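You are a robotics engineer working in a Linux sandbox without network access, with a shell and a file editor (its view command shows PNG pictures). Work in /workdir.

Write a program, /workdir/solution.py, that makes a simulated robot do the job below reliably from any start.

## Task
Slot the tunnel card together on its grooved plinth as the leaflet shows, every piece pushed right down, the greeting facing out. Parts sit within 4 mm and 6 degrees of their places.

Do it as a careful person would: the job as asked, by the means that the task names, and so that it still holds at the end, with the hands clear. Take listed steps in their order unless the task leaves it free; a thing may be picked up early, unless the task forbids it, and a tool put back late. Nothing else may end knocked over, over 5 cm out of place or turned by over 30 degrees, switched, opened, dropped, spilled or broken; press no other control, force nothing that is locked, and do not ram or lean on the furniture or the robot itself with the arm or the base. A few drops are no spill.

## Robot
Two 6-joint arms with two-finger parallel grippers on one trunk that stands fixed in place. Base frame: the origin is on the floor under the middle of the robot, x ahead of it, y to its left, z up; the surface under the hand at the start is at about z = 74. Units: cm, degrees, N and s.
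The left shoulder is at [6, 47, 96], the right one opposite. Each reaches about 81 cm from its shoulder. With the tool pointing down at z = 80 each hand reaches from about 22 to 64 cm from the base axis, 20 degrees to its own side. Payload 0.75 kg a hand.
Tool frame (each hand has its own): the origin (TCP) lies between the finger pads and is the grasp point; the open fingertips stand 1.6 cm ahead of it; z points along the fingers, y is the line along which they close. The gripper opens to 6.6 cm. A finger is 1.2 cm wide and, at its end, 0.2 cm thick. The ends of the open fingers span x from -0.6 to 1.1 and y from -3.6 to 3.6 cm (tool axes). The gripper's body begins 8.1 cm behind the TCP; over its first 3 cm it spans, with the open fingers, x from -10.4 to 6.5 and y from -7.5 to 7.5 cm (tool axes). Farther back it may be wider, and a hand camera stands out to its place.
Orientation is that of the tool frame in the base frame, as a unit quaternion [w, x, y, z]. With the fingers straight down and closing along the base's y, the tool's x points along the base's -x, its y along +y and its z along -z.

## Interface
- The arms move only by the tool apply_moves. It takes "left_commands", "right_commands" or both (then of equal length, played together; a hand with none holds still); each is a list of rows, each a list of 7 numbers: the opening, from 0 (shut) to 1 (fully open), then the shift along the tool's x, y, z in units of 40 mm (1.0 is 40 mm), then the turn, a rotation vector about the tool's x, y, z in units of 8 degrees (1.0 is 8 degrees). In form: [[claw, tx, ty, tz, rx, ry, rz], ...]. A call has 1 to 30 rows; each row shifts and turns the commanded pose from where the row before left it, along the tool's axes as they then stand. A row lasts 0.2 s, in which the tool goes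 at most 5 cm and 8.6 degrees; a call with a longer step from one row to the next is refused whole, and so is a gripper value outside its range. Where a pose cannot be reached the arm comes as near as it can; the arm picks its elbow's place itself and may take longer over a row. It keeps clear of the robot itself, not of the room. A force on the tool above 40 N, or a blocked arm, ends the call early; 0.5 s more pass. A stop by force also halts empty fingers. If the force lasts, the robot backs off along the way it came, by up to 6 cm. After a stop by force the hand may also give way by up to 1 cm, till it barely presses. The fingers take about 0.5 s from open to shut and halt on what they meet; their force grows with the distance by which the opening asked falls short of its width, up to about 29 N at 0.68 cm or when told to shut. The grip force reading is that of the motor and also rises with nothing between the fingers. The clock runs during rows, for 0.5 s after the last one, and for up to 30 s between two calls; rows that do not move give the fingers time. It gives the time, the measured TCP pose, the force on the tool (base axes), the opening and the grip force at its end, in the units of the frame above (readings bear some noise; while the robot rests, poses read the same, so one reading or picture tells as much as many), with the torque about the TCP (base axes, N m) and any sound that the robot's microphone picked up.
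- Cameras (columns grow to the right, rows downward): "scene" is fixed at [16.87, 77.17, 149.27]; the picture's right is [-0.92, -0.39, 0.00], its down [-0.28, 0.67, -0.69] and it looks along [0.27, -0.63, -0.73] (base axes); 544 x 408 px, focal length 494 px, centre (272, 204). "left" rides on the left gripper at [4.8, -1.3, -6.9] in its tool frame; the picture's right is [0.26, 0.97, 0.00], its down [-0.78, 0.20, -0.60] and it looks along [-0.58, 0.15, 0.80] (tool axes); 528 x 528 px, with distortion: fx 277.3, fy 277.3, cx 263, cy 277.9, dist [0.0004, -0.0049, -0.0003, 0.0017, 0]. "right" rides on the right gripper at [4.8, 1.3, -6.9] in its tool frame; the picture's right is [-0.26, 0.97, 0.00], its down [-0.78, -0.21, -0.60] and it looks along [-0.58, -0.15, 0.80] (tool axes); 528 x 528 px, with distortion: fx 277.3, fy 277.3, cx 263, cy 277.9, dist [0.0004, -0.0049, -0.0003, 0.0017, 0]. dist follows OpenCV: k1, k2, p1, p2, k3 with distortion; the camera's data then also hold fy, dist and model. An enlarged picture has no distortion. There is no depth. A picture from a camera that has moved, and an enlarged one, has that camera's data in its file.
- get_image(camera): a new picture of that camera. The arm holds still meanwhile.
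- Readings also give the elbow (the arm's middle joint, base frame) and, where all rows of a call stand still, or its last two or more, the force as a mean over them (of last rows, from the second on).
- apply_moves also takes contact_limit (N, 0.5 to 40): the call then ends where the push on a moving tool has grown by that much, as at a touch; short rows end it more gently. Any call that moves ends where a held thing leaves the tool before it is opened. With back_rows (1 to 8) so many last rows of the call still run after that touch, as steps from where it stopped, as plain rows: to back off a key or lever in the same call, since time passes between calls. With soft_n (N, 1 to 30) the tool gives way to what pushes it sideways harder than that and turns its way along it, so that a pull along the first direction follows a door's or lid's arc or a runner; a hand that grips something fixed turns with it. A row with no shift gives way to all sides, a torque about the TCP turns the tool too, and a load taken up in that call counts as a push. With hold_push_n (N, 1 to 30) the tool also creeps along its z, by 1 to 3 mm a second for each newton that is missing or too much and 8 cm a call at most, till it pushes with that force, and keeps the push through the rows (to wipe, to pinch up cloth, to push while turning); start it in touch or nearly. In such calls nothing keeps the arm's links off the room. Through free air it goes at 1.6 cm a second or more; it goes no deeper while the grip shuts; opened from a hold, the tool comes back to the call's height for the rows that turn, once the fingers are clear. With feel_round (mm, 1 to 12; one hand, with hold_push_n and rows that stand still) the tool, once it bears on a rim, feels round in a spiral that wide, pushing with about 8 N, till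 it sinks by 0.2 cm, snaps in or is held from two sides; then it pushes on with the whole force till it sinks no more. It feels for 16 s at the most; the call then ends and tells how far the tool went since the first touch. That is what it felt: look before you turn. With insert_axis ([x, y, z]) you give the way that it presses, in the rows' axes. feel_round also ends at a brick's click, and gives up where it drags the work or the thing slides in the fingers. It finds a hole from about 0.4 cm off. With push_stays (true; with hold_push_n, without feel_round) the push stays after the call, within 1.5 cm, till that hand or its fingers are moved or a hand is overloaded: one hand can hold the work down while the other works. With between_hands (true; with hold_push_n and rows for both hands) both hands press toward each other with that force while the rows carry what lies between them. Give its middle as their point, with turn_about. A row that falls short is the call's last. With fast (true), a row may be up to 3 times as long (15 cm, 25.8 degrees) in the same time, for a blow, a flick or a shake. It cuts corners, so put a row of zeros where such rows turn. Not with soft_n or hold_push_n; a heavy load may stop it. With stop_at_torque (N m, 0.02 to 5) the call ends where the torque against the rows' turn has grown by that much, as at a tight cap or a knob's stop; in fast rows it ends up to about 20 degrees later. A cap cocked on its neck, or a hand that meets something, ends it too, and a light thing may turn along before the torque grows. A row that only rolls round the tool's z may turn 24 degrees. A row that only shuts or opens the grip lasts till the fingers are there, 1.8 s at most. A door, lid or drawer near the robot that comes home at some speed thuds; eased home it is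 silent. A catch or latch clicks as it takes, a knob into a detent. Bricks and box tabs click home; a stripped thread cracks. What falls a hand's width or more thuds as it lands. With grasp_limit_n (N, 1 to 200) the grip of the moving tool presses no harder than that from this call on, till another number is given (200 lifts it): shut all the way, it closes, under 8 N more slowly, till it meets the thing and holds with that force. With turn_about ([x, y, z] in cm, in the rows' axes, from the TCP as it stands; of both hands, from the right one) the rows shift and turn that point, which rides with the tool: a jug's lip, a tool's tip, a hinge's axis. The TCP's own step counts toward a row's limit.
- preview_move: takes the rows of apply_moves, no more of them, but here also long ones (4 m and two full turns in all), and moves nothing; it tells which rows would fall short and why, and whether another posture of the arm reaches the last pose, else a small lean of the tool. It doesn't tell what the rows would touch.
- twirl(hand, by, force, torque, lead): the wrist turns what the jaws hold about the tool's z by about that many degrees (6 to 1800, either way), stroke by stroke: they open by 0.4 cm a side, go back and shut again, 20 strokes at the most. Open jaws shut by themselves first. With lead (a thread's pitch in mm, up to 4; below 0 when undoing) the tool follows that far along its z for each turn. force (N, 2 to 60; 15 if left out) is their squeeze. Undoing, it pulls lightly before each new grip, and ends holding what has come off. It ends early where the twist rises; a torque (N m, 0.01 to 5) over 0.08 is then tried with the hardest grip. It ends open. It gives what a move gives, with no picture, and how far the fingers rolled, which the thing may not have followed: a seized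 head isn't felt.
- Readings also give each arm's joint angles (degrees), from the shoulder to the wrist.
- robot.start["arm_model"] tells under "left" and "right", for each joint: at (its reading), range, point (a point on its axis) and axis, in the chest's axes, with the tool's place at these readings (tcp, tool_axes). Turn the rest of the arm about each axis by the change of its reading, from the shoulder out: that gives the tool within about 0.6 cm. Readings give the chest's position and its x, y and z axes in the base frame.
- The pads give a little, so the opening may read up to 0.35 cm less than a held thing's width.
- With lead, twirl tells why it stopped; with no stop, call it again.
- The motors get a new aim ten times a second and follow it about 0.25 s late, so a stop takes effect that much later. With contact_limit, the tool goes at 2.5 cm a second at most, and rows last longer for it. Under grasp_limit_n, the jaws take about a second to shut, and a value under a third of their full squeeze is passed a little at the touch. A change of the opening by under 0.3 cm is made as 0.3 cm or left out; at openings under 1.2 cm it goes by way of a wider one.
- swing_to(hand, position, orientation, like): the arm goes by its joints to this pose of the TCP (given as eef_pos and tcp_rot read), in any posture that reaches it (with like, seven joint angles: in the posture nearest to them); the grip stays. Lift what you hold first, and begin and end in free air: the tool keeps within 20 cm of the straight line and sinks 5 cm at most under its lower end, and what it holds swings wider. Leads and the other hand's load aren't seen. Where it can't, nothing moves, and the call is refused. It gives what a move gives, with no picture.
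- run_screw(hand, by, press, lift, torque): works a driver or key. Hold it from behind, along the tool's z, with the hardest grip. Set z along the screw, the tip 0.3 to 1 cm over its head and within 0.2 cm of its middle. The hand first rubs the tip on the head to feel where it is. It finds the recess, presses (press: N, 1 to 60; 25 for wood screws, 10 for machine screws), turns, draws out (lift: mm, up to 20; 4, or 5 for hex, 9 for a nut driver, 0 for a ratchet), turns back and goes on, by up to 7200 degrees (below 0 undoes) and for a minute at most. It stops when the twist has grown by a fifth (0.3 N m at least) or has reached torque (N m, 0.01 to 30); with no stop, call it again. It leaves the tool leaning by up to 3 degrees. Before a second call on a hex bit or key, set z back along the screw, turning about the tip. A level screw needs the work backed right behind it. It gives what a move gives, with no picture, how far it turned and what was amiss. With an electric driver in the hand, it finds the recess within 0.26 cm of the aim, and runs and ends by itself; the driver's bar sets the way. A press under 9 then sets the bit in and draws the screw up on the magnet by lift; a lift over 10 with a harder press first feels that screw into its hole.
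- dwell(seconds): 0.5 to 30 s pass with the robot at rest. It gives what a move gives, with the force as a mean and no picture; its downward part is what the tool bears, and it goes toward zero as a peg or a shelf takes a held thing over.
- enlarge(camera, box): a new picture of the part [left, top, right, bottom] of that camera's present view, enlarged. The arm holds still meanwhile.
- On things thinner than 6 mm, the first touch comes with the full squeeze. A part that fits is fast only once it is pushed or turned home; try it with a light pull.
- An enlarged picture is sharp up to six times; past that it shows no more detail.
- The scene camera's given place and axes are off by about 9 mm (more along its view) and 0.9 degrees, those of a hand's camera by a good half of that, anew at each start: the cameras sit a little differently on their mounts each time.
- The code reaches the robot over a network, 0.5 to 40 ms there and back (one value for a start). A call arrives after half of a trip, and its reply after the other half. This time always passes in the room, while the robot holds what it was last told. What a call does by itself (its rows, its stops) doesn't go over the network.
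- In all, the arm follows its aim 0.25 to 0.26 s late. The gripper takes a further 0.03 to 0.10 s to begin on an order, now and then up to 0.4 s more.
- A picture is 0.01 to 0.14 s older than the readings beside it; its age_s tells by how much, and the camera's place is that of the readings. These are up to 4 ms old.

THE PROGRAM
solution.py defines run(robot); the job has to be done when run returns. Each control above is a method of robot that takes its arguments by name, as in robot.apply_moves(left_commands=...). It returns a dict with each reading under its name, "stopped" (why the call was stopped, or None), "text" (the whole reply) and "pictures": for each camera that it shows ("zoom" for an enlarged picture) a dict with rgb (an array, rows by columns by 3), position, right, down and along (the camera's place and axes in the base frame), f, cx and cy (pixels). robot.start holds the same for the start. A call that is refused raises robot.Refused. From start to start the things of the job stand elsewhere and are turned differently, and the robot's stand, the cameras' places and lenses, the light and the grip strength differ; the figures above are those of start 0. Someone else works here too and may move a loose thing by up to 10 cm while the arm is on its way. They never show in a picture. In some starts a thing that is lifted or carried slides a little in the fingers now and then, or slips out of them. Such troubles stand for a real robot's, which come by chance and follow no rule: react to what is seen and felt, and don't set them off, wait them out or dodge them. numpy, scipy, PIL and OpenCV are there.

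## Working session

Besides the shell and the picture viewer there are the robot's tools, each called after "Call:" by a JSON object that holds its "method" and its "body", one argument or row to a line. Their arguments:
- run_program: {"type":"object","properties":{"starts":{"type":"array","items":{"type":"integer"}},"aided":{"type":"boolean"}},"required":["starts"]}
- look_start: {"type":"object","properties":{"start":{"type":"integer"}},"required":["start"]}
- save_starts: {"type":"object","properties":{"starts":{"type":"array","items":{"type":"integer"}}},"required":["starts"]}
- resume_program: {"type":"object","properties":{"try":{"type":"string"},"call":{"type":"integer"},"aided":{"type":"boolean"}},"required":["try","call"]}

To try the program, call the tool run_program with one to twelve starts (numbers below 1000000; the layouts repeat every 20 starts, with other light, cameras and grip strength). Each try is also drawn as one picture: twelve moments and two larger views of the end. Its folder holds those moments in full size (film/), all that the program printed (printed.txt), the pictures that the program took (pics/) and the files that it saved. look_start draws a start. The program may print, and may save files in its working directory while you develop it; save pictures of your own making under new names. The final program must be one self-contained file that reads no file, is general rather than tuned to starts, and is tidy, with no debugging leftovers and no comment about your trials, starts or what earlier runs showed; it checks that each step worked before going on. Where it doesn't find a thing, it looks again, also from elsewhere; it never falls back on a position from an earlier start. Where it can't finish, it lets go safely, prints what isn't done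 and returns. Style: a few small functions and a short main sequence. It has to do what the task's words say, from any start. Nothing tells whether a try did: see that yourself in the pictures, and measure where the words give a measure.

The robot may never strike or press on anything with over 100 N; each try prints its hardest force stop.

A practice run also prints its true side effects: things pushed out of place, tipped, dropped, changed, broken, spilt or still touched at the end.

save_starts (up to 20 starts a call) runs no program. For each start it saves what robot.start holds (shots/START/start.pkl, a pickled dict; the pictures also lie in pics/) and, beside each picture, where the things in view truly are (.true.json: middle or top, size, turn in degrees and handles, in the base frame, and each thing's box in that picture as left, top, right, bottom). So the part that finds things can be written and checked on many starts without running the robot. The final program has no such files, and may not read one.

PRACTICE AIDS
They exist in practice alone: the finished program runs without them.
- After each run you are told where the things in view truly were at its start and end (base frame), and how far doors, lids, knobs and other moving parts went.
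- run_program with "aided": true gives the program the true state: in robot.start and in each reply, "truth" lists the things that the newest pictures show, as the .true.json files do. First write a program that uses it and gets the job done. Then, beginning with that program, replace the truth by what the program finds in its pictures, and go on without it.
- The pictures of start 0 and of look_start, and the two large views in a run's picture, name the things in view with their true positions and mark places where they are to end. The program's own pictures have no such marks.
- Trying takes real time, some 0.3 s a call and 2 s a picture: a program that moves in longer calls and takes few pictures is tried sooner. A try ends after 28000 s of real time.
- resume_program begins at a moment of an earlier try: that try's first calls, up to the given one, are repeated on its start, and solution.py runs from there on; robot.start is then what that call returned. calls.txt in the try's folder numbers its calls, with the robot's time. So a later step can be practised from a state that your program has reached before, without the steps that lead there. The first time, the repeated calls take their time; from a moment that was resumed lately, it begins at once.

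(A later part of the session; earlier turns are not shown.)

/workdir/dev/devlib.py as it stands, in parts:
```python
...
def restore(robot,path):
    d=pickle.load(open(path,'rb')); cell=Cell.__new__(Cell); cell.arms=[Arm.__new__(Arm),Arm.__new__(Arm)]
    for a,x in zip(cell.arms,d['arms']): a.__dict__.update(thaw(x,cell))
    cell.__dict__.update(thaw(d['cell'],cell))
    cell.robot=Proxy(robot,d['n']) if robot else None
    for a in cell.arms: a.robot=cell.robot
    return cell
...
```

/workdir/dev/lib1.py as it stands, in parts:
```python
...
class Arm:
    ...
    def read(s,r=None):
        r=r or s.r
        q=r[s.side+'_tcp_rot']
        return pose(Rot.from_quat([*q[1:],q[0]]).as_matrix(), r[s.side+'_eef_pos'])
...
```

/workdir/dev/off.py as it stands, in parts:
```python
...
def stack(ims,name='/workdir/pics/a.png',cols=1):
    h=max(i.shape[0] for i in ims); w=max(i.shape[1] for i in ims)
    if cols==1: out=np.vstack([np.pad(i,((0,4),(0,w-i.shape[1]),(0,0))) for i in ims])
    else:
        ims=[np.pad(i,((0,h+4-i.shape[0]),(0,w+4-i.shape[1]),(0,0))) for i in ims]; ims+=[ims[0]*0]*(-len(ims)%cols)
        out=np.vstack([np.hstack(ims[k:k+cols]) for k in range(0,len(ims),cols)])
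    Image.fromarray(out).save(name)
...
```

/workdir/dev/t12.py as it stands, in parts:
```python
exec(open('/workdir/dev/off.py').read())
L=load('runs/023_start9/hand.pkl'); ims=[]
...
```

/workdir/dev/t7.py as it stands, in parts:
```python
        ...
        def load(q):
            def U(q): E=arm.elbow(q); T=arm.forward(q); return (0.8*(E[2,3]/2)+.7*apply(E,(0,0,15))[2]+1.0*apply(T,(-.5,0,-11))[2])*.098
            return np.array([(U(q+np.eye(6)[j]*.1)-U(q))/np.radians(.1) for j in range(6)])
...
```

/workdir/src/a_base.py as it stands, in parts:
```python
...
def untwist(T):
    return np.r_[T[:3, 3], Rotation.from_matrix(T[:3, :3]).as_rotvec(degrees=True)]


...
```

Call:
{"method": "run_program", "body": {
  "starts": [20,24,31,33]
}}

```text
start 20: the program ran to its end; ended at 925 s after 419 calls; force stops 0; side effects: none; picture: runs/028_start20/film.png
truly, at the start (base frame, cm): grooved plinth middle [43.7, 11.2, 76.3], turned 87.0 degrees; yellow back panel middle [50.7, 45.0, 80.7], turned -90.0 degrees; purple frame middle [41.3, -18.6, 80.7], turned -90.0 degrees; green frame middle [31.4, 44.9, 80.7], turned -90.0 degrees; pink frame middle [50.8, -18.6, 80.7], turned -90.0 degrees; white frame middle [40.9, 45.0, 80.7], turned -90.0 degrees; slotted strip middle [45.8, 30.0, 76.8], turned -90.0 degrees; slotted strip middle [36.3, 30.0, 76.8], turned -90.0 degrees; orange card butterfly middle [32.0, -15.9, 78.1], turned -90.0 degrees; blue card butterfly middle [32.0, -3.9, 78.1], turned -90.0 degrees; greeting plaque middle [44.0, -3.6, 76.9], turned -90.0 degrees; grey project board middle [40.9, 13.2, 75.1], turned -90.0 degrees
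truly, at the end (base frame, cm): grooved plinth middle [35.1, 10.3, 76.3], turned -92.0 degrees; yellow back panel middle [41.1, 10.1, 81.9], turned -92.0 degrees; purple frame middle [39.1, 10.1, 81.9], turned -92.0 degrees; green frame middle [37.1, 10.2, 81.9], turned -92.0 degrees; pink frame middle [35.1, 10.3, 81.9], turned -92.0 degrees; white frame middle [33.1, 10.4, 81.9], turned -92.0 degrees; slotted strip middle [45.7, 30.0, 76.8], turned -90.0 degrees; slotted strip middle [37.4, 15.4, 87.3], turned 178.0 degrees; orange card butterfly middle [31.9, -15.9, 78.1], turned -90.0 degrees; blue card butterfly middle [31.9, -3.9, 78.1], turned -90.0 degrees; greeting plaque middle [43.9, -3.6, 76.9], turned -90.0 degrees; grey project board middle [40.8, 13.2, 75.1], turned -90.0 degrees
Trying again: the left strip is not right down in its place.
Trying again: the fingers missed the left strip.
Given up: the plinth was not found.

start 24: the program ran to its end; ended at 646 s after 326 calls; force stops 0; side effects: layer white is still touched; picture: runs/028_start24/film.png
truly, at the start (base frame, cm): grooved plinth middle [46.8, 4.4, 76.3], turned -91.0 degrees; yellow back panel middle [56.4, 36.0, 80.7], turned -91.0 degrees; purple frame middle [45.4, -27.4, 80.7], turned -91.0 degrees; green frame middle [37.1, 36.4, 80.7], turned -91.0 degrees; pink frame middle [54.9, -27.6, 80.7], turned -91.0 degrees; white frame middle [46.6, 36.2, 80.7], turned -91.0 degrees; slotted strip middle [51.1, 21.1, 76.8], turned -91.0 degrees; slotted strip middle [41.6, 21.3, 76.8], turned -91.0 degrees; orange card butterfly middle [36.2, -24.4, 78.1], turned -91.0 degrees; blue card butterfly middle [36.5, -12.4, 78.1], turned -91.0 degrees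; greeting plaque middle [48.5, -12.4, 76.9], turned -91.0 degrees; grey project board middle [45.8, 4.4, 75.1], turned -91.0 degrees; tunnel card leaflet middle [75.9, -1.6, 87.3], turned -91.0 degrees
truly, at the end (base frame, cm): grooved plinth middle [39.0, 1.5, 76.3], turned -94.0 degrees; yellow back panel middle [44.9, 1.2, 81.9], turned -94.0 degrees; purple frame middle [42.8, 1.3, 81.9], turned -94.0 degrees; green frame middle [40.8, 1.4, 81.9], turned -94.0 degrees; pink frame middle [38.8, 1.5, 81.9], turned -94.0 degrees; white frame middle [33.6, 34.7, 103.8], turned -4.0 degrees; slotted strip middle [50.9, 21.0, 76.8], turned -91.0 degrees; slotted strip middle [41.4, 21.3, 76.8], turned -91.0 degrees; orange card butterfly middle [35.6, -24.4, 78.1], turned -91.0 degrees; blue card butterfly middle [36.0, -12.4, 78.1], turned -91.0 degrees; greeting plaque middle [48.0, -12.5, 76.9], turned -91.0 degrees
Trying again: the white frame rides on the end of its groove.
Given up: the plinth was not found.

start 31: the program ran to its end; ended at 633 s after 241 calls; force stops 0; side effects: none; picture: runs/028_start31/film.png
truly, at the start (base frame, cm): grooved plinth middle [44.9, 13.4, 76.3], turned -9.0 degrees; yellow back panel middle [57.7, 45.1, 80.7], turned -91.0 degrees; purple frame middle [47.4, -18.4, 80.7], turned -91.0 degrees; green frame middle [38.4, 45.2, 80.7], turned -91.0 degrees; pink frame middle [56.8, -18.5, 80.7], turned -91.0 degrees; white frame middle [47.9, 45.2, 80.7], turned -91.0 degrees; slotted strip middle [52.6, 30.1, 76.8], turned -91.0 degrees; slotted strip middle [43.1, 30.2, 76.8], turned -91.0 degrees; orange card butterfly middle [38.2, -15.5, 78.1], turned -91.0 degrees; blue card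 butterfly middle [38.3, -3.5, 78.1], turned -91.0 degrees; greeting plaque middle [50.3, -3.5, 76.9], turned -91.0 degrees; grey project board middle [47.4, 13.4, 75.1], turned -91.0 degrees; tunnel card leaflet middle [77.1, 8.7, 87.3], turned -81.0 degrees
truly, at the end (base frame, cm): grooved plinth middle [44.9, 13.4, 76.3], turned -9.0 degrees; yellow back panel middle [57.7, 45.1, 80.7], turned -91.0 degrees; purple frame middle [47.4, -18.4, 80.7], turned -91.0 degrees; green frame middle [38.4, 45.2, 80.7], turned -91.0 degrees; pink frame middle [56.8, -18.5, 80.7], turned -91.0 degrees; white frame middle [47.9, 45.2, 80.7], turned -91.0 degrees; slotted strip middle [52.6, 30.1, 76.8], turned -91.0 degrees; slotted strip middle [43.1, 30.2, 76.8], turned -91.0 degrees; orange card butterfly middle [38.2, -15.5, 78.1], turned -91.0 degrees; blue card butterfly middle [38.3, -3.5, 78.1], turned -91.0 degrees; greeting plaque middle [50.3, -3.5, 76.9], turned -91.0 degrees

Given up: the arms could not be measured against the plinth.

start 33: the program ran to its end; ended at 1112 s after 571 calls; force stops 0; side effects: none; picture: runs/028_start33/film.png
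truly, at the start (base frame, cm): grooved plinth middle [45.7, 2.8, 76.3], turned 161.0 degrees; yellow back panel middle [58.0, 35.3, 80.7], turned -90.0 degrees; purple frame middle [48.2, -28.3, 80.7], turned -90.0 degrees; green frame middle [38.7, 35.3, 80.7], turned -90.0 degrees; pink frame middle [57.7, -28.3, 80.7], turned -90.0 degrees; white frame middle [48.2, 35.3, 80.7], turned -90.0 degrees; slotted strip middle [53.0, 20.3, 76.8], turned -90.0 degrees; slotted strip middle [43.5, 20.3, 76.8], turned -90.0 degrees; orange card butterfly middle [39.0, -25.5, 78.1], turned -90.0 degrees; blue card butterfly middle [39.0, -13.5, 78.1], turned -90.0 degrees; greeting plaque middle [51.0, -13.3, 76.9], turned -90.0 degrees; grey project board middle [48.0, 3.5, 75.1], turned -90.0 degrees
truly, at the end (base frame, cm): grooved plinth middle [41.5, -0.4, 76.3], turned -89.0 degrees; yellow back panel middle [47.3, -0.3, 81.9], turned -89.0 degrees; purple frame middle [45.3, -0.3, 81.9], turned -89.0 degrees; green frame middle [43.3, -0.3, 81.9], turned -89.0 degrees; pink frame middle [41.3, -0.3, 81.9], turned -89.0 degrees; white frame middle [39.3, -0.4, 81.9], turned -89.0 degrees; slotted strip middle [43.3, -5.5, 87.3], turned 1.0 degrees; slotted strip middle [43.2, 4.9, 87.3], turned -180.0 degrees; orange card butterfly middle [37.2, 4.9, 79.3], turned -90.0 degrees; blue card butterfly middle [37.2, -5.7, 79.3], turned -89.0 degrees; greeting plaque middle [35.3, -0.5, 78.1], turned -89.0 degrees
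```

```bash
cd /workdir && echo 20; sed -n '/== left strip/,$p' runs/028_start20/log.txt | cut -c1-170; echo 24; sed -n '/== pink/,$p' runs/028_start24/log.txt | cut -c1-170; echo 31; cat runs/028_start31/log.txt
```

```text
20
== left strip left left 0.45 0 0 339
left strip 0.86 0.51
closed [-0.04 -0.25  0.08] 0.14
P 0.76 P 0.77 C 0.64 0.52 [ 0.13  0.11 -0.01  0.16] at [-0.15  2.97 -0.13 -0.31 -0.03  0.19]
1.5 [-0.08  1.47 -0.02] 4.4
1.02 [-0.11  0.93 -0.04] 4.5
0.55 [-0.07  0.42 -0.03] 4.5
0.08 [-0.07  0.1  -0.01] 5.2
-0.4 [-0.27  0.11 -0.02] 18.3
P 0.76 C 0.67 0.52 [ 0.01 -0.04 -0.02  0.32] at [-0.35  0.    0.05  0.54  0.42  0.03]
P 0.76 inspect 0.52 [-0.25 -0.1   0.01 -0.25  0.07 -0.04]
Trying again: the left strip is not right down in its place.

== left strip left left 0.7 0 0 380
left strip 0.67 0.45
closed [-0.04  0.08  0.09] 0.0
Trying again: the fingers missed the left strip.
Given up: the plinth was not found.
24
== pink frame right right 0.27 1 0 207
pink frame 0.94 0.87
closed [-0.09 -0.03 -0.  ] 0.13
P 0.87 P 0.86 C 0.66 0.47 [-0.11  0.06  0.02 -0.08] at [-0.29  2.98 -0.05  0.49  0.94 -3.79]
sweep -0.67 0.08 -0.14 -0.61
P 0.85 C 0.61 0.27 [ 0.03 -0.01 -0.13  0.07] at [ 0.03  0.89  0.08  0.08  0.05 -3.67]
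P 0.84 C 0.67 0.4 [-0.05  0.03 -0.04 -0.22] at [ 0.06  0.49  0.09 -0.23 -0.01  0.15]
P 0.6 inspect 0.64 [0.04 0.07 0.03 0.04 0.07 0.03]
CHECKPOINT whit 252

== white frame left left 0.27 -1 0 252
white frame 0.91 0.84
closed [-0.01 -0.05  0.02] 0.13
P 0.77 P 0.85 C 0.68 0.44 [-0.09 -0.13 -0.16 -0.78] at [ 0.04  2.98 -0.72  1.43  0.01  2.75]
sweep -0.67 -0.01 -0.09 -0.49
P 0.72 C 0.66 0.44 [-0.01  0.01  0.03 -0.16] at [-0.03  1.24 -0.02  0.03 -0.15  4.12]
P 0.61 C 0.72 0.29 [0.02 0.26 0.05 0.13] at [-0.07  1.13  0.03  0.29 -0.78  0.44]
P 0.6 C 0.7 0.34 [-0.02  0.34  0.09  0.07] at [-0.08  1.11  0.04 -0.02 -0.73  0.36]
P 0.65 C 0.64 0.29 [0.03 0.34 0.1  0.18] at [-0.08  1.11  0.06 -0.13 -0.79  0.41]
Trying again: the white frame rides on the end of its groove.
Given up: the plinth was not found.
31
cal [12, 13] [2.3 2.6 2.6 2.8]
cal [12, 13] [1.6 1.6 2.3 2.6]
cal [13, 13] [1.9 2.1 2.1 2.2]
cal [13, 13] [1.8 1.8 1.8 2.9]
Given up: the arms could not be measured against the plinth.
```

```bash
cd /workdir && cat > dev/sh.py <<'EOF'
exec(open('/workdir/dev/off.py').read())
# usage: sh.py run first last [size]
R=glob.glob(f'runs/{sys.argv[1]}*')[0]; a,b=int(sys.argv[2]),int(sys.argv[3]); z=int(sys.argv[4]) if len(sys.argv)>4 else 330; ims=[]
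for k in range(a,b+1):
    if os.path.exists(f'{R}/v{k}.pkl'):
        v=load(f'{R}/v{k}.pkl'); up=v.camera[:3,:3].T@(0,0,1); n=int(round(np.arctan2(up[0],-up[1])/np.pi*2))
        im=np.rot90(cv2.resize(v.rgb.astype('uint8'),(z,z),interpolation=cv2.INTER_AREA),n).copy(); cv2.putText(im,str(k),(4,16),0,.6,(0,255,0),2); ims.append(im)
stack(ims,cols=min(len(ims),max(1,1400//z)))
EOF
python3 dev/sh.py 028_start24 270 305; cat > dev/t13.py <<'EOF'
exec(open('/workdir/dev/off.py').read())
for n in ('yell','purp','gree','pink','whit'):
    c=restore(None,f'runs/028_start24/ck_{n}.pkl'); print(n,untwist(c.plinth)[[0,1,2,5]],c.arms[0].sag,c.arms[1].sag)
EOF
python3 dev/t13.py; sed -n '1,/== pink/p' runs/028_start24/log.txt | cut -c1-150
```

```text
yell [ 40.27   2.26  77.5  -92.01] [-0.05 -0.84  0.21 -0.04 -0.04  0.09] [ 0.21  0.01 -0.1  -0.14 -0.13  0.05]
purp [ 40.12   2.41  77.44 -91.33] [-0.02 -0.74  0.26 -0.54 -0.2   0.53] [ 0.04 -0.13 -0.2   0.12 -0.07 -0.05]
gree [ 39.96   2.19  77.46 -92.08] [ 0.28 -0.31 -0.24 -0.35  0.28  0.35] [-0.05 -0.48 -0.   -0.07 -0.06  0.12]
pink [ 39.94   2.15  77.44 -92.36] [ 0.02 -0.66  0.25 -0.44 -0.44  0.58] [ 0.04 -0.48  0.26  0.02 -0.41  0.01]
whit [ 39.51   1.62  77.47 -93.09] [ 0.17 -0.31 -0.16 -0.11 -0.02  0.21] [-0.11 -0.31  0.25  0.2   0.24 -0.43]
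cal [13, 13] [3.4 3.5 3.7 3.9]
board [ 45.93   5.05  75.1   -0.    -0.   -90.53] 0.7813807531380753
l [ 0.47 -6.36 -1.96] [-1.4  -2.23 -4.32]
l [ 2.84 -5.64 -1.48] [-0.7  -0.16 -0.34]
CHECKPOINT yell 82

== yellow back panel left left 0.04 -1 0 82
yellow back panel 0.97 0.72
closed [-0.12 -0.04 -0.07] 0.13
P 0.89 P 0.88 C 0.8 0.51 [ 0.11  0.17 -0.11  0.05] at [ 0.33  3.51 -0.61  1.34 -0.23  4.09]
sweep -0.67 0.02 -0.19 -0.49
P 0.81 C 0.74 0.44 [ 0.01 -0.05  0.02 -0.02] at [-0.05  0.97 -0.04 -0.6  -0.27  3.96]
P 0.77 C 0.76 0.44 [0.01 0.02 0.06 0.14] at [-0.03  0.67 -0.03 -0.6  -0.22  0.07]
P 0.78 inspect 0.66 [ 0.06  0.02 -0.    0.06  0.01  0.  ]
CHECKPOINT purp 123

== purple frame right right 0.27 1 0 123
purple frame 0.96 0.88
closed [-0.04 -0.08  0.03] 0.13
P 0.84 P 0.87 C 0.69 0.46 [-0.11 -0.    0.01 -0.09] at [-0.21  2.56 -0.06  0.31  0.44 -3.54]
sweep -0.55 0.08 -0.08 -0.32
P 0.87 C 0.75 0.49 [ 0.02  0.02 -0.05 -0.09] at [ 0.02  1.21  0.02  0.03 -0.05 -4.23]
P 0.84 C 0.78 0.47 [-0.03  0.01 -0.01 -0.14] at [-0.01  0.85  0.03 -0.31  0.2  -0.02]
P 0.78 inspect 0.66 [-0.05 -0.01  0.01 -0.05 -0.01  0.02]
CHECKPOINT gree 163

== green frame left left 0.27 -1 0 163
green frame 0.97 0.82
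closed [-0.04 -0.02  0.06] 0.11
P 0.89 P 0.87 C 0.7 0.48 [ 0.01 -0.01 -0.02 -0.25] at [ 0.12  3.24 -0.66  0.55  0.26  3.73]
sweep -0.55 -0.01 -0.12 -0.51
P 0.8 C 0.58 0.36 [-0.04  0.01  0.   -0.34] at [-0.05  1.07 -0.01 -0.02 -0.11  3.78]
P 0.79 C 0.62 0.37 [ 0.05  0.04 -0.05  0.2 ] at [-0.02  0.64 -0.16 -0.35  1.12  0.23]
P 0.87 inspect 0.58 [0.06 0.05 0.   0.06 0.02 0.01]
CHECKPOINT pink 207

== pink frame right right 0.27 1 0 207
```

View /workdir/pics/a.png

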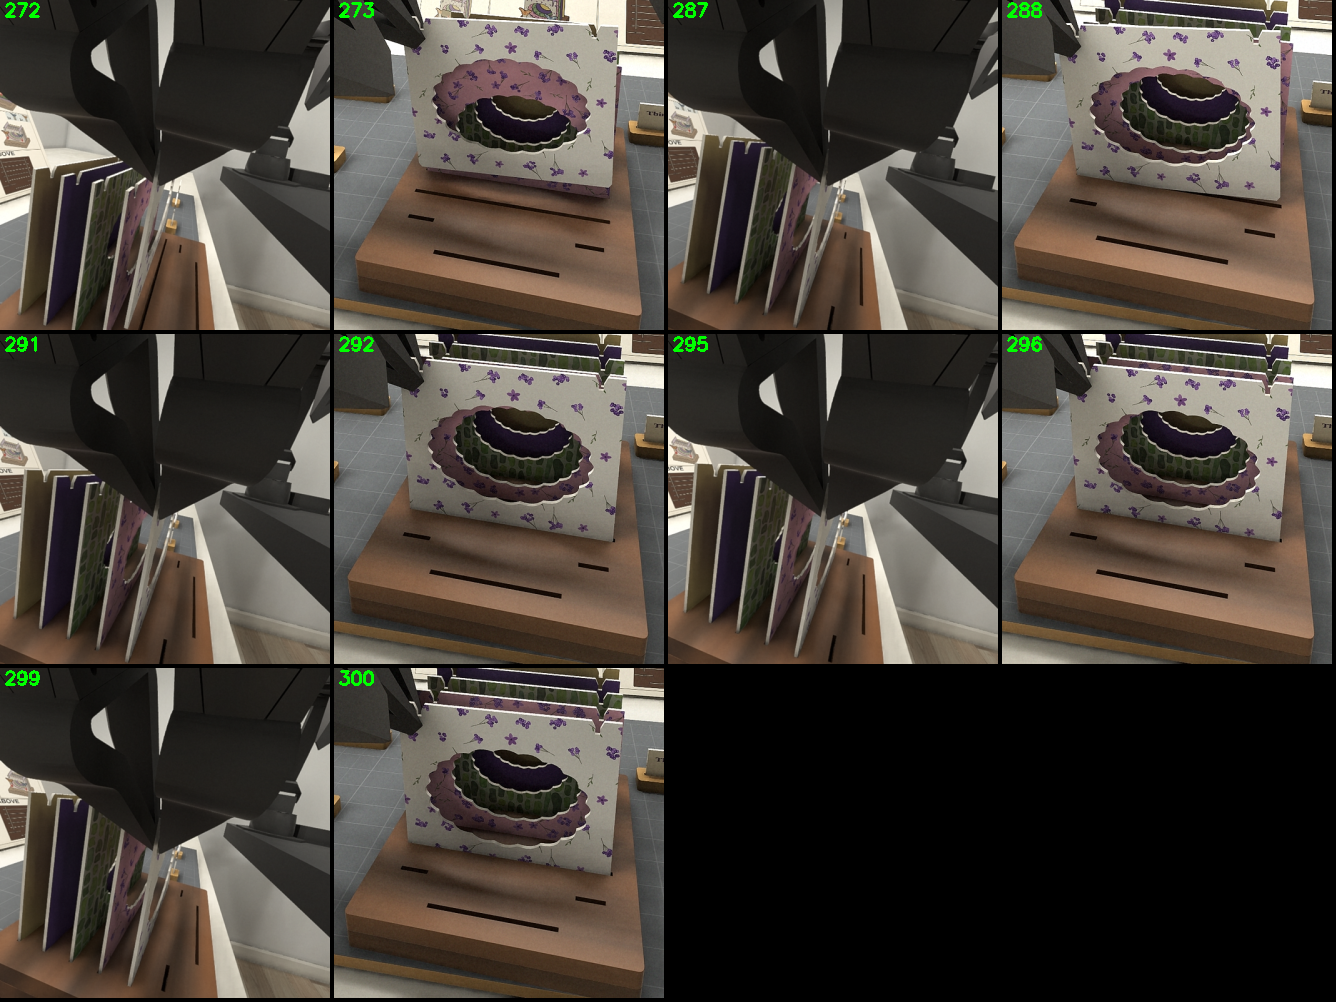

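```bash
cd /workdir && python3 dev/sh.py 028_start20 339 356 340; sed -n '/== left strip/,$p' runs/028_start33/log.txt | cut -c1-140
```

```text
== left strip left left 0.49 0 0 356
left strip 0.94 0.98
closed [ 0.01 -0.07  0.05] 0.14
P 0.76 P 0.67 C 0.68 0.58 [-0.02  0.02  0.   -0.12] at [-0.05  3.22 -0.1  -0.2  -0.12 -0.19]
1.5 [ 0.04  1.64 -0.07] 3.9
1.02 [ 0.04  1.12 -0.07] 4.7
0.55 [-0.    0.72 -0.09] 4.6
0.08 [ 0.07  0.17 -0.05] 4.8
-0.4 [-0.14  0.02 -0.09] 11.6
P 0.75 C 0.73 0.52 [0.04 0.01 0.03 0.68] at [-0.08  0.01 -0.05  0.17  0.06  0.04]
P 0.76 inspect 0.56 [-0.01 -0.   -0.02 -0.01  0.01  0.  ]
CHECKPOINT righ 390

== right strip left left 0.84 0 0.6 390
right strip 0.93 0.98
closed [-0.11  0.11  0.03] 0.14
P 0.88 P 0.86 C 0.69 0.48 [ 0.03  0.02 -0.   -0.05] at [ 0.41  3.66 -0.12 -0.08  0.37  0.52]
1.5 [-0.05  1.55  0.09] 2.9
1.27 [-0.07  1.28  0.03] 3.8
1.05 [-0.11  1.06  0.02] 1.5
0.82 [-0.08  1.    0.09] 3.9
0.6 [-0.07  0.86  0.11] 3.4
0.6 [0.04 0.56 0.03] -0.3
P 0.8 C 0.79 0.56 [ 0.1  -0.   -0.01  0.38] at [ 0.03  0.4  -0.03  0.13 -0.42  0.29]
P 0.85 inspect 0.8 [ 0.02  0.01  0.01  0.02 -0.   -0.02]
CHECKPOINT oran 426

== orange butterfly right left 0.09 -1 0 426
orange butterfly 0.89 0.55
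closed [-0.06  0.01  0.07] 0.11
closed [0.07 0.05 0.04] 0.11
P 0.87 P 0.81 C 0.64 0.4 [ 0.03  0.23 -0.07  0.05] at [ 0.38  2.73 -0.09  0.64  0.14  9.97]
sweep -0.67 -0.02 -0.14 -0.38
P 0.75 C 0.63 0.41 [-0.01 -0.03 -0.    0.04] at [ 0.    0.97 -0.02  0.19 -0.4  10.31]
P 0.79 C 0.68 0.41 [ 0.01 -0.01  0.04  0.03] at [ 0.04  0.67 -0.05 -0.05 -0.14  0.23]
P 0.8 inspect 0.59 [0.01 0.1  0.01 0.01 0.1  0.01]
CHECKPOINT blue 477

== blue butterfly right right 0.07 1 0 477
blue butterfly 0.96 0.57
closed [-0.03 -0.02  0.09] 0.07
P 0.76 P 0.76 C 0.61 0.38 [-0.12  0.06  0.07  0.25] at [-0.3   2.47 -0.05 -0.76  0.51 -9.41]
sweep -0.43 -0.04 -0.11 -0.27
P 0.75 C 0.72 0.49 [-0.07  0.04 -0.02 -0.85] at [ -0.01   0.97   0.03  -0.19   0.2  -11.17]
P 0.7 C 0.65 0.4 [-0.02 -0.01  0.   -0.19] at [ 0.05  0.31  0.02 -0.36 -0.06  0.14]
P 0.75 inspect 0.61 [-0.03  0.08  0.   -0.03  0.08  0.  ]
CHECKPOINT gree 515

== greeting plaque right right 0.61 1 0 515
greeting plaque 0.91 0.94
closed [-0.01 -0.05  0.07] 0.07
P 0.7 P 0.69 C 0.9 0.68 [-0.08  0.03  0.02  0.56] at [-0.47  3.03 -0.32  0.09 -0.6  -4.64]
sweep -0.79 0.05 0.03 -0.02
P 0.63 C 0.85 0.58 [-0.03 -0.05 -0.    0.12] at [-0.18  2.2  -0.01  2.07 -0.03 -4.57]
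sweep -0.19 -0.03 -0.23 -1.02
P 0.71 C 0.82 0.43 [-0.01 -0.    0.03  0.03] at [-0.01  0.72  0.06 -0.36 -0.59 -4.82]
P 0.71 C 0.85 0.34 [ 0.    0.    0.03 -0.11] at [ 0.05  0.81  0.06 -0.68 -0.67 -0.08]
P 0.58 inspect 1.0 [0.02 0.12 0.02 0.02 0.14 0.03]
```

View /workdir/pics/a.png

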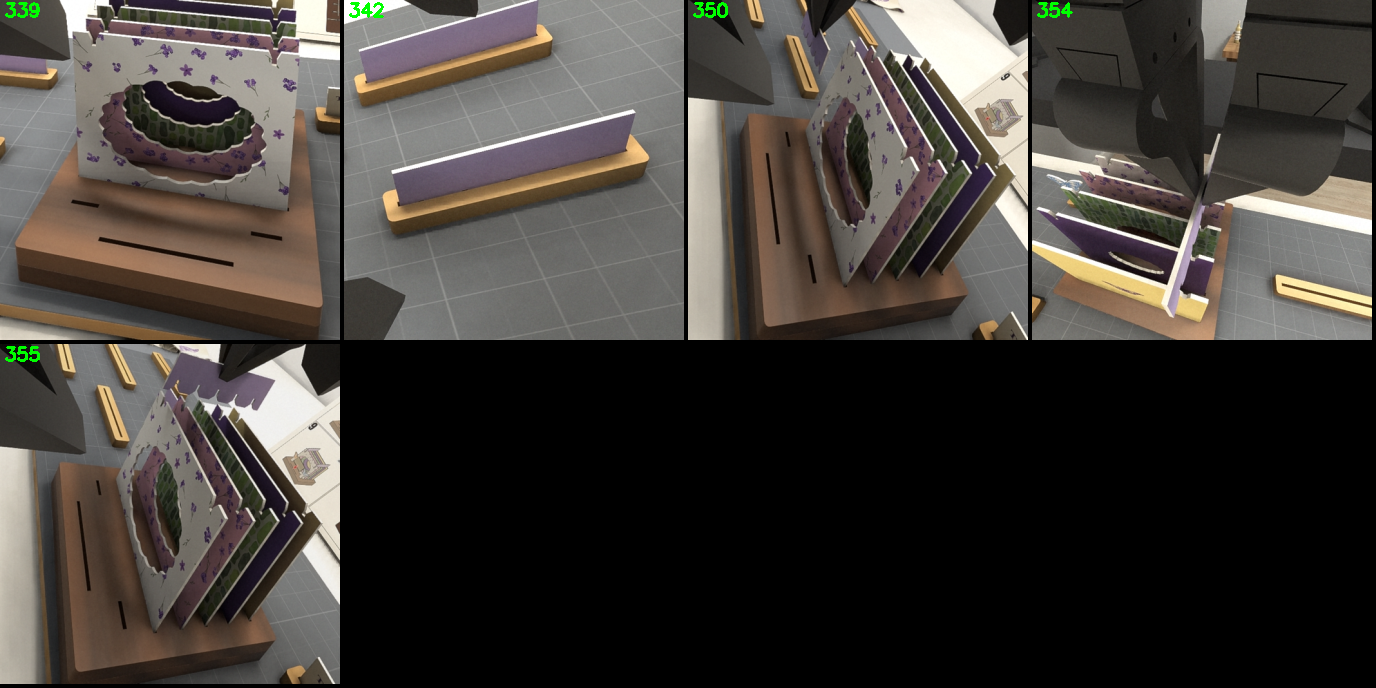

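```bash
cd /workdir && wc -l src/*.py dev/*.py && cat src/a_base.py src/b_arm.py
```

```text
   101 src/a_base.py
   183 src/b_arm.py
   162 src/c_vision.py
    58 src/d_plinth.py
    91 src/e_pieces.py
   121 src/f_cell.py
   101 src/g_calibrate.py
    76 src/h_survey.py
   111 src/i_push.py
   155 src/j_pick.py
   193 src/k_insert.py
    39 src/z_main.py
    53 dev/devlib.py
    22 dev/e1.py
    37 dev/e2.py
    27 dev/e3.py
    22 dev/e4.py
    31 dev/e5.py
    13 dev/full.py
    52 dev/lib0.py
    80 dev/lib1.py
    39 dev/m1.py
    16 dev/m2.py
    16 dev/m3.py
    43 dev/m4.py
     8 dev/mont.py
    28 dev/off.py
     8 dev/sh.py
    15 dev/t1.py
     9 dev/t10.py
     4 dev/t11.py
    11 dev/t12.py
     3 dev/t13.py
     9 dev/t2.py
     5 dev/t3.py
    23 dev/t4.py
    15 dev/t5.py
     8 dev/t6.py
    18 dev/t7.py
     9 dev/t8.py
    12 dev/t9.py
    37 dev/vis0.py
    66 dev/vis1.py
     8 dev/x1.py
    19 dev/x2.py
    18 dev/x3.py
    13 dev/x4.py
    27 dev/x5.py
    21 dev/x6.py
    14 dev/x7.py
    14 dev/x8.py
  2264 total
"""Slots the tunnel card together on its plinth, in the leaflet's order.

Units are cm and degrees; poses are 4 x 4 matrices.
"""
import itertools
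from dataclasses import dataclass

import cv2
import numpy as np
from numpy.linalg import inv, norm
from scipy.linalg import eigh
from scipy.optimize import least_squares, linear_sum_assignment
from scipy.spatial import ConvexHull
from scipy.spatial.transform import Rotation


class Trouble(Exception):
    """A step that could not be done."""


# ---------------------------------------------------------------- poses

def pose(axes, place=(0, 0, 0)):
    out = np.eye(4)
    out[:3, :3], out[:3, 3] = axes, place
    return out


def shift(x=0.0, y=0.0, z=0.0):
    return pose(np.eye(3), (x, y, z))


def turn(axis, degrees):
    i, j = {"x": (1, 2), "y": (2, 0), "z": (0, 1)}[axis]
    c, s = np.cos(np.radians(degrees)), np.sin(np.radians(degrees))
    out = np.eye(4)
    out[i, i], out[i, j], out[j, i], out[j, j] = c, -s, s, c
    return out


def twist(v):
    """The pose of a shift v[:3] and a rotation vector v[3:]."""
    return pose(Rotation.from_rotvec(v[3:6], degrees=True).as_matrix(), v[:3])


def untwist(T):
    return np.r_[T[:3, 3], Rotation.from_matrix(T[:3, :3]).as_rotvec(degrees=True)]


def apply(T, points):
    return np.asarray(points, float) @ T[:3, :3].T + T[:3, 3]


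def heading(T):
    return np.degrees(np.arctan2(T[1, 0], T[0, 0]))


def level(T, height):
    """T laid flat at a height."""
    return shift(T[0, 3], T[1, 3], height) @ turn("z", heading(T))


def wrap(degrees):
    return (degrees + 180) % 360 - 180


def between(start, end, step, swing=7.0):
    """Poses along the straight way from start to end, without the start."""
    way = untwist(inv(start) @ end)
    count = max(1, int(np.ceil(max(norm(way[:3]) / step, norm(way[3:]) / swing))))
    return [start @ twist(way * k / count) for k in range(1, count + 1)]


class Body:
    """A convex body: its corners and the planes that bound it."""

    def __init__(self, corners, planes=None):
        self.corners = np.array(corners, float)
        if planes is None:
            planes = np.unique(ConvexHull(self.corners).equations.round(6), axis=0)
        self.planes = planes

    def at(self, T):
        return Body(apply(T, self.corners), self.planes @ inv(T))

    def distance(self, points):
        return (points @ self.planes[:, :3].T + self.planes[:, 3]).max(1).min(initial=99.0)

    def hides(self, eye, points):
        slope = (points - eye) @ self.planes[:, :3].T + 1e-12
        cut = -(self.planes[:, :3] @ eye + self.planes[:, 3]) / slope
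        return np.where(slope < 0, cut, 0).max(1) < np.where(slope > 0, cut, 1).min(1).clip(max=1)

    def cloud(self):
        """Points spread through the body."""
        first, second = np.triu_indices(len(self.corners))
        return (self.corners[first] + self.corners[second]) / 2


def block(low, high):
    return Body([(x, y, z) for x in (low[0], high[0]) for y in (low[1], high[1]) for z in (low[2], high[2])])


# ---------------------------------------------------------------- the arms

ELBOW, FOREARM, HAND = np.array([5.95, 0, 30.0]), 30.0, 19.98
JOINT_LOW = np.array([-170, -99, 25, -150, 12, -168])
JOINT_HIGH = np.array([170, 67, 172, 150, 121, 168])
CAMERA_TWIST = {"left": (4.763, -1.269, -6.9, -31.16, -23.98, 72.4),
                "right": (4.763, 1.269, -6.9, -25.69, -33.35, 100.77)}
FRICTION = np.array([0.18, 1.0, 0.4, 0.25, 0.27, 0.18])
FULL_OPENING, TIP = 6.6, 1.6
DOWN = turn("y", 180)

FINGER = Body([(x, y, z) for z, half, ys in ((TIP, 0.65, (0, 0.2)), (-3.7, 2.3, (0.2, 2.5)),
                                             (-5.4, 2.9, (0.3, 2.8)), (-7.3, 2.3, (0.3, 2.8)))
               for x in (-half, half) for y in ys])
RAIL = Body([(x, y, z) for x, z in ((-1.8, -7.3), (1.8, -7.3), (2.1, -9.9), (-3, -9.9)) for y in (-7.5, 7.5)])
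HOUSING = Body([(x, y, z) for x, z in ((-2.5, -8.6), (-10.4, -9.5), (-11.3, -11.8), (-7.2, -13.7), (-2.5, -13.2))
                for y in (-2.3, 2.3)])
CAMERA_CASE = block((2.0, -1.2, -9.4), (6.4, 1.2, -7.0))
WRIST = block((-3.7, -3.5, -23.0), (3.0, 3.5, -9.9))
LINK = block((-3.5, -3.5, -3.0), (3.5, 3.5, FOREARM))


class Arm:
    """One arm. Its poses are true ones: the readings put right by self.errors, which holds
    the twist of its stand, the offsets of its six joints and the twist of its camera."""

    def __init__(self, robot, side):
        self.robot, self.side, self.sign = robot, side, 1 if side == "right" else -1
        model = robot.start["arm_model"][side]
        self.shoulder = np.add(model["point"][1], np.round(robot.start["chest position"], 1))
        self.lens = robot.start["pictures"][side]
        self.mount = twist(np.array(CAMERA_TWIST[side]))
        self.errors = np.zeros(18)
        self.take(robot.start)
        self.aim = self.command = self.joints
        self.opening, self.sag, self.sense = self.width, np.zeros(6), np.zeros(6)
        self.load = self.hold = None

    def elbow(self, q):
        return shift(*self.shoulder) @ turn("z", self.sign * q[0]) @ turn("y", q[1]) @ shift(*ELBOW) @ turn("y", q[2])

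    def forward(self, q):
        wrist = turn("z", self.sign * q[3]) @ turn("y", q[4]) @ turn("z", self.sign * q[5])
        return self.elbow(q) @ shift(z=FOREARM) @ wrist @ shift(z=HAND)

    def inverse(self, T):
        w = apply(T, (0, 0, -HAND)) - self.shoulder
        upper, crank = norm(ELBOW), np.degrees(np.arctan2(ELBOW[0], ELBOW[2]))
        bend = np.arccos(np.clip((w @ w - upper ** 2 - FOREARM ** 2) / (2 * upper * FOREARM), -1, 1))
        swing = np.degrees(np.arctan2(w[1], w[0]))
        lean = np.degrees(np.arctan2(norm(w[:2]), w[2])
                          - np.arctan2(FOREARM * np.sin(bend), upper + FOREARM * np.cos(bend)))
        W = (turn("z", swing) @ turn("y", lean + np.degrees(bend))).T @ T
        roll, pitch, spin = np.degrees([np.arctan2(W[1, 2], W[0, 2]), np.arccos(np.clip(W[2, 2], -1, 1)),
                                        np.arctan2(W[2, 1], -W[2, 0])])
        return np.array([self.sign * swing, lean - crank, np.degrees(bend) + crank,
                         self.sign * roll, pitch, self.sign * spin])

    def tool_at(self, q, errors=None):
        errors = self.errors if errors is None else errors
        return twist(errors[:6]) @ self.forward(q + errors[6:12])

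    def camera_at(self, q, errors=None):
        errors = self.errors if errors is None else errors
        return self.tool_at(q, errors) @ self.mount @ twist(errors[12:])

    def joints_for(self, T):
        return self.inverse(inv(twist(self.errors[:6])) @ T) - self.errors[6:12]

    def slack(self, q):
        """How many degrees these joints are from the nearest limit."""
        return min((q - JOINT_LOW).min(), (JOINT_HIGH - q).min())

    @property
    def tool(self):
        return self.tool_at(self.joints)

    @property
    def gripping(self):
        return self.opening == 0 and self.width > 0.05

    @staticmethod
    def fingers(T, opening):
        return [FINGER.at(T @ np.diag([1, side, 1, 1]) @ shift(y=max(opening, 0) / 2)) for side in (1, -1)]

    def hand(self, T, opening):
        return [*self.fingers(T, opening), RAIL.at(T), HOUSING.at(T), WRIST.at(T),
                CAMERA_CASE.at(T @ shift(y=1.4 * self.sign))]

    def bodies(self, q, opening, laden=True):
        T = self.tool_at(q)
        load = [self.load.kind.body.at(T @ self.hold)] if self.load and laden else []
        return [*self.hand(T, opening), LINK.at(self.elbow(q)), *load]

    def take(self, reply):
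        """Keeps a reply's readings."""
        w, x, y, z = reply[self.side + "_tcp_rot"]
        self.joints = self.inverse(pose(Rotation.from_quat((x, y, z, w)).as_matrix(), reply[self.side + "_eef_pos"]))
        self.width = reply[self.side + "_width"]
        self.force = np.array(reply[self.side + "_wrist_force"])
        self.reply = reply

    def play(self, aims, rest=0, opening=None):
        """Runs through joint aims, one a row, with a lead for the joints' sag and friction.
        Then it rests for some rows, in which the fingers go to the opening; the last of them takes
        the lead for friction off, under which the joints would creep on."""
        rows, last = [], self.forward(self.command)
        for index, aim in enumerate(aims + aims[-1:] * rest):
            if index >= len(aims) and opening is not None:
                self.opening = opening
            self.sense = np.clip(self.sense + (aim - self.aim) / 0.06, -1, 1)
            if rest and index == len(aims) + rest - 1:
                self.sense = np.zeros(6)
            self.aim, self.command = aim, aim + self.sag + FRICTION * self.sense
            for T in between(last, self.forward(self.command), 4.8, 8.4):
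                way, last = untwist(inv(last) @ T), T
                rows.append([min(1.0, self.opening / FULL_OPENING), *(way[:3] / 4).tolist(), *(way[3:] / 8).tolist()])
        for first in range(0, len(rows), 30):
            reply = self.robot.apply_moves(**{self.side + "_commands": rows[first:first + 30]})
            self.take(reply)
            if reply["stopped"] or f"{self.side} hand out" in reply["text"]:
                print(reply["text"][-400:])
                self.anchor()
                raise Trouble(f"the {self.side} arm was held up: {reply['stopped'] or 'out of reach'}")

    def anchor(self):
        """Makes the present pose the commanded one."""
        self.aim = self.command = self.joints
        self.sense = np.zeros(6)
        try:
            self.take(self.robot.swing_to(hand=self.side, position=self.reply[self.side + "_eef_pos"],
                                          orientation=self.reply[self.side + "_tcp_rot"],
                                          like=self.reply[self.side + "_joint angles"]))
        except self.robot.Refused:
            pass

    def learn_sag(self, share=0.4):
        self.sag = self.sag + share * np.clip(self.aim - self.joints, -1, 1)

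    def move(self, *poses, step=1.5, rest=0):
        self.play(self.line(*poses, step=step), rest)

    def settle(self, T, onward, point=(0, 0, TIP), tolerance=0.1):
        """Brings a point of the tool to where T has it, ready to go on toward the pose onward."""
        q = self.joints_for(T)
        run_up = np.sign(self.joints_for(onward) - q) * (0.3, 0.3, 0.35, 0.5, 0.5, 0.5)
        for _ in range(5):
            self.play([q - run_up * k for k in (1, 1, 0.67, 0.33, 0)])
            if norm(apply(self.tool, point) - apply(T, point)) < tolerance:
                break
            self.learn_sag(0.7)

    def line(self, *poses, step):
        """Joint aims through poses on straight lines, by step cm a row."""
        aims, last = [], self.tool_at(self.aim)
        for goal in poses:
            aims += [self.joints_for(T) for T in between(last, goal, step)]
            last = goal
        if min(map(self.slack, aims)) < -4:
            raise Trouble(f"the {self.side} arm does not reach {last[:3, 3].round(1)}")
        return aims

    def grip(self, opening):
        self.opening = opening
        self.play([self.aim], rest=1)

    def look(self, points=None, margin=1.0):
        """An enlarged picture that holds these points, as far as the camera sees them."""
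        size, f = self.lens["rgb"].shape[0], self.lens["f"]
        box = [0, 0, size, size]
        if points is not None:
            seen = apply(inv(self.camera_at(self.joints)), points)
            depth = np.maximum(seen[:, 2:], 2.0)
            pixels = np.clip(f * seen[:, :2] / depth + (self.lens["cx"], self.lens["cy"]), 0, size)
            half = int(np.clip(np.ptp(pixels, axis=0).max() / 2 + margin * f / np.median(depth), size / 12, size / 2))
            middle = np.clip((pixels.min(0) + pixels.max(0)) / 2, half, size - half).astype(int)
            box = np.r_[middle - half, middle + half].tolist()
        picture = self.robot.enlarge(camera=self.side, box=box)["pictures"]["zoom"]
        axes = Rotation.from_matrix(np.c_[picture["right"], picture["down"], picture["along"]]).as_matrix()
        self.joints = self.inverse(pose(axes, picture["position"]) @ inv(self.mount))
        return View(picture, self.camera_at(self.joints), self.joints, self.fingers(self.tool, self.width))
```

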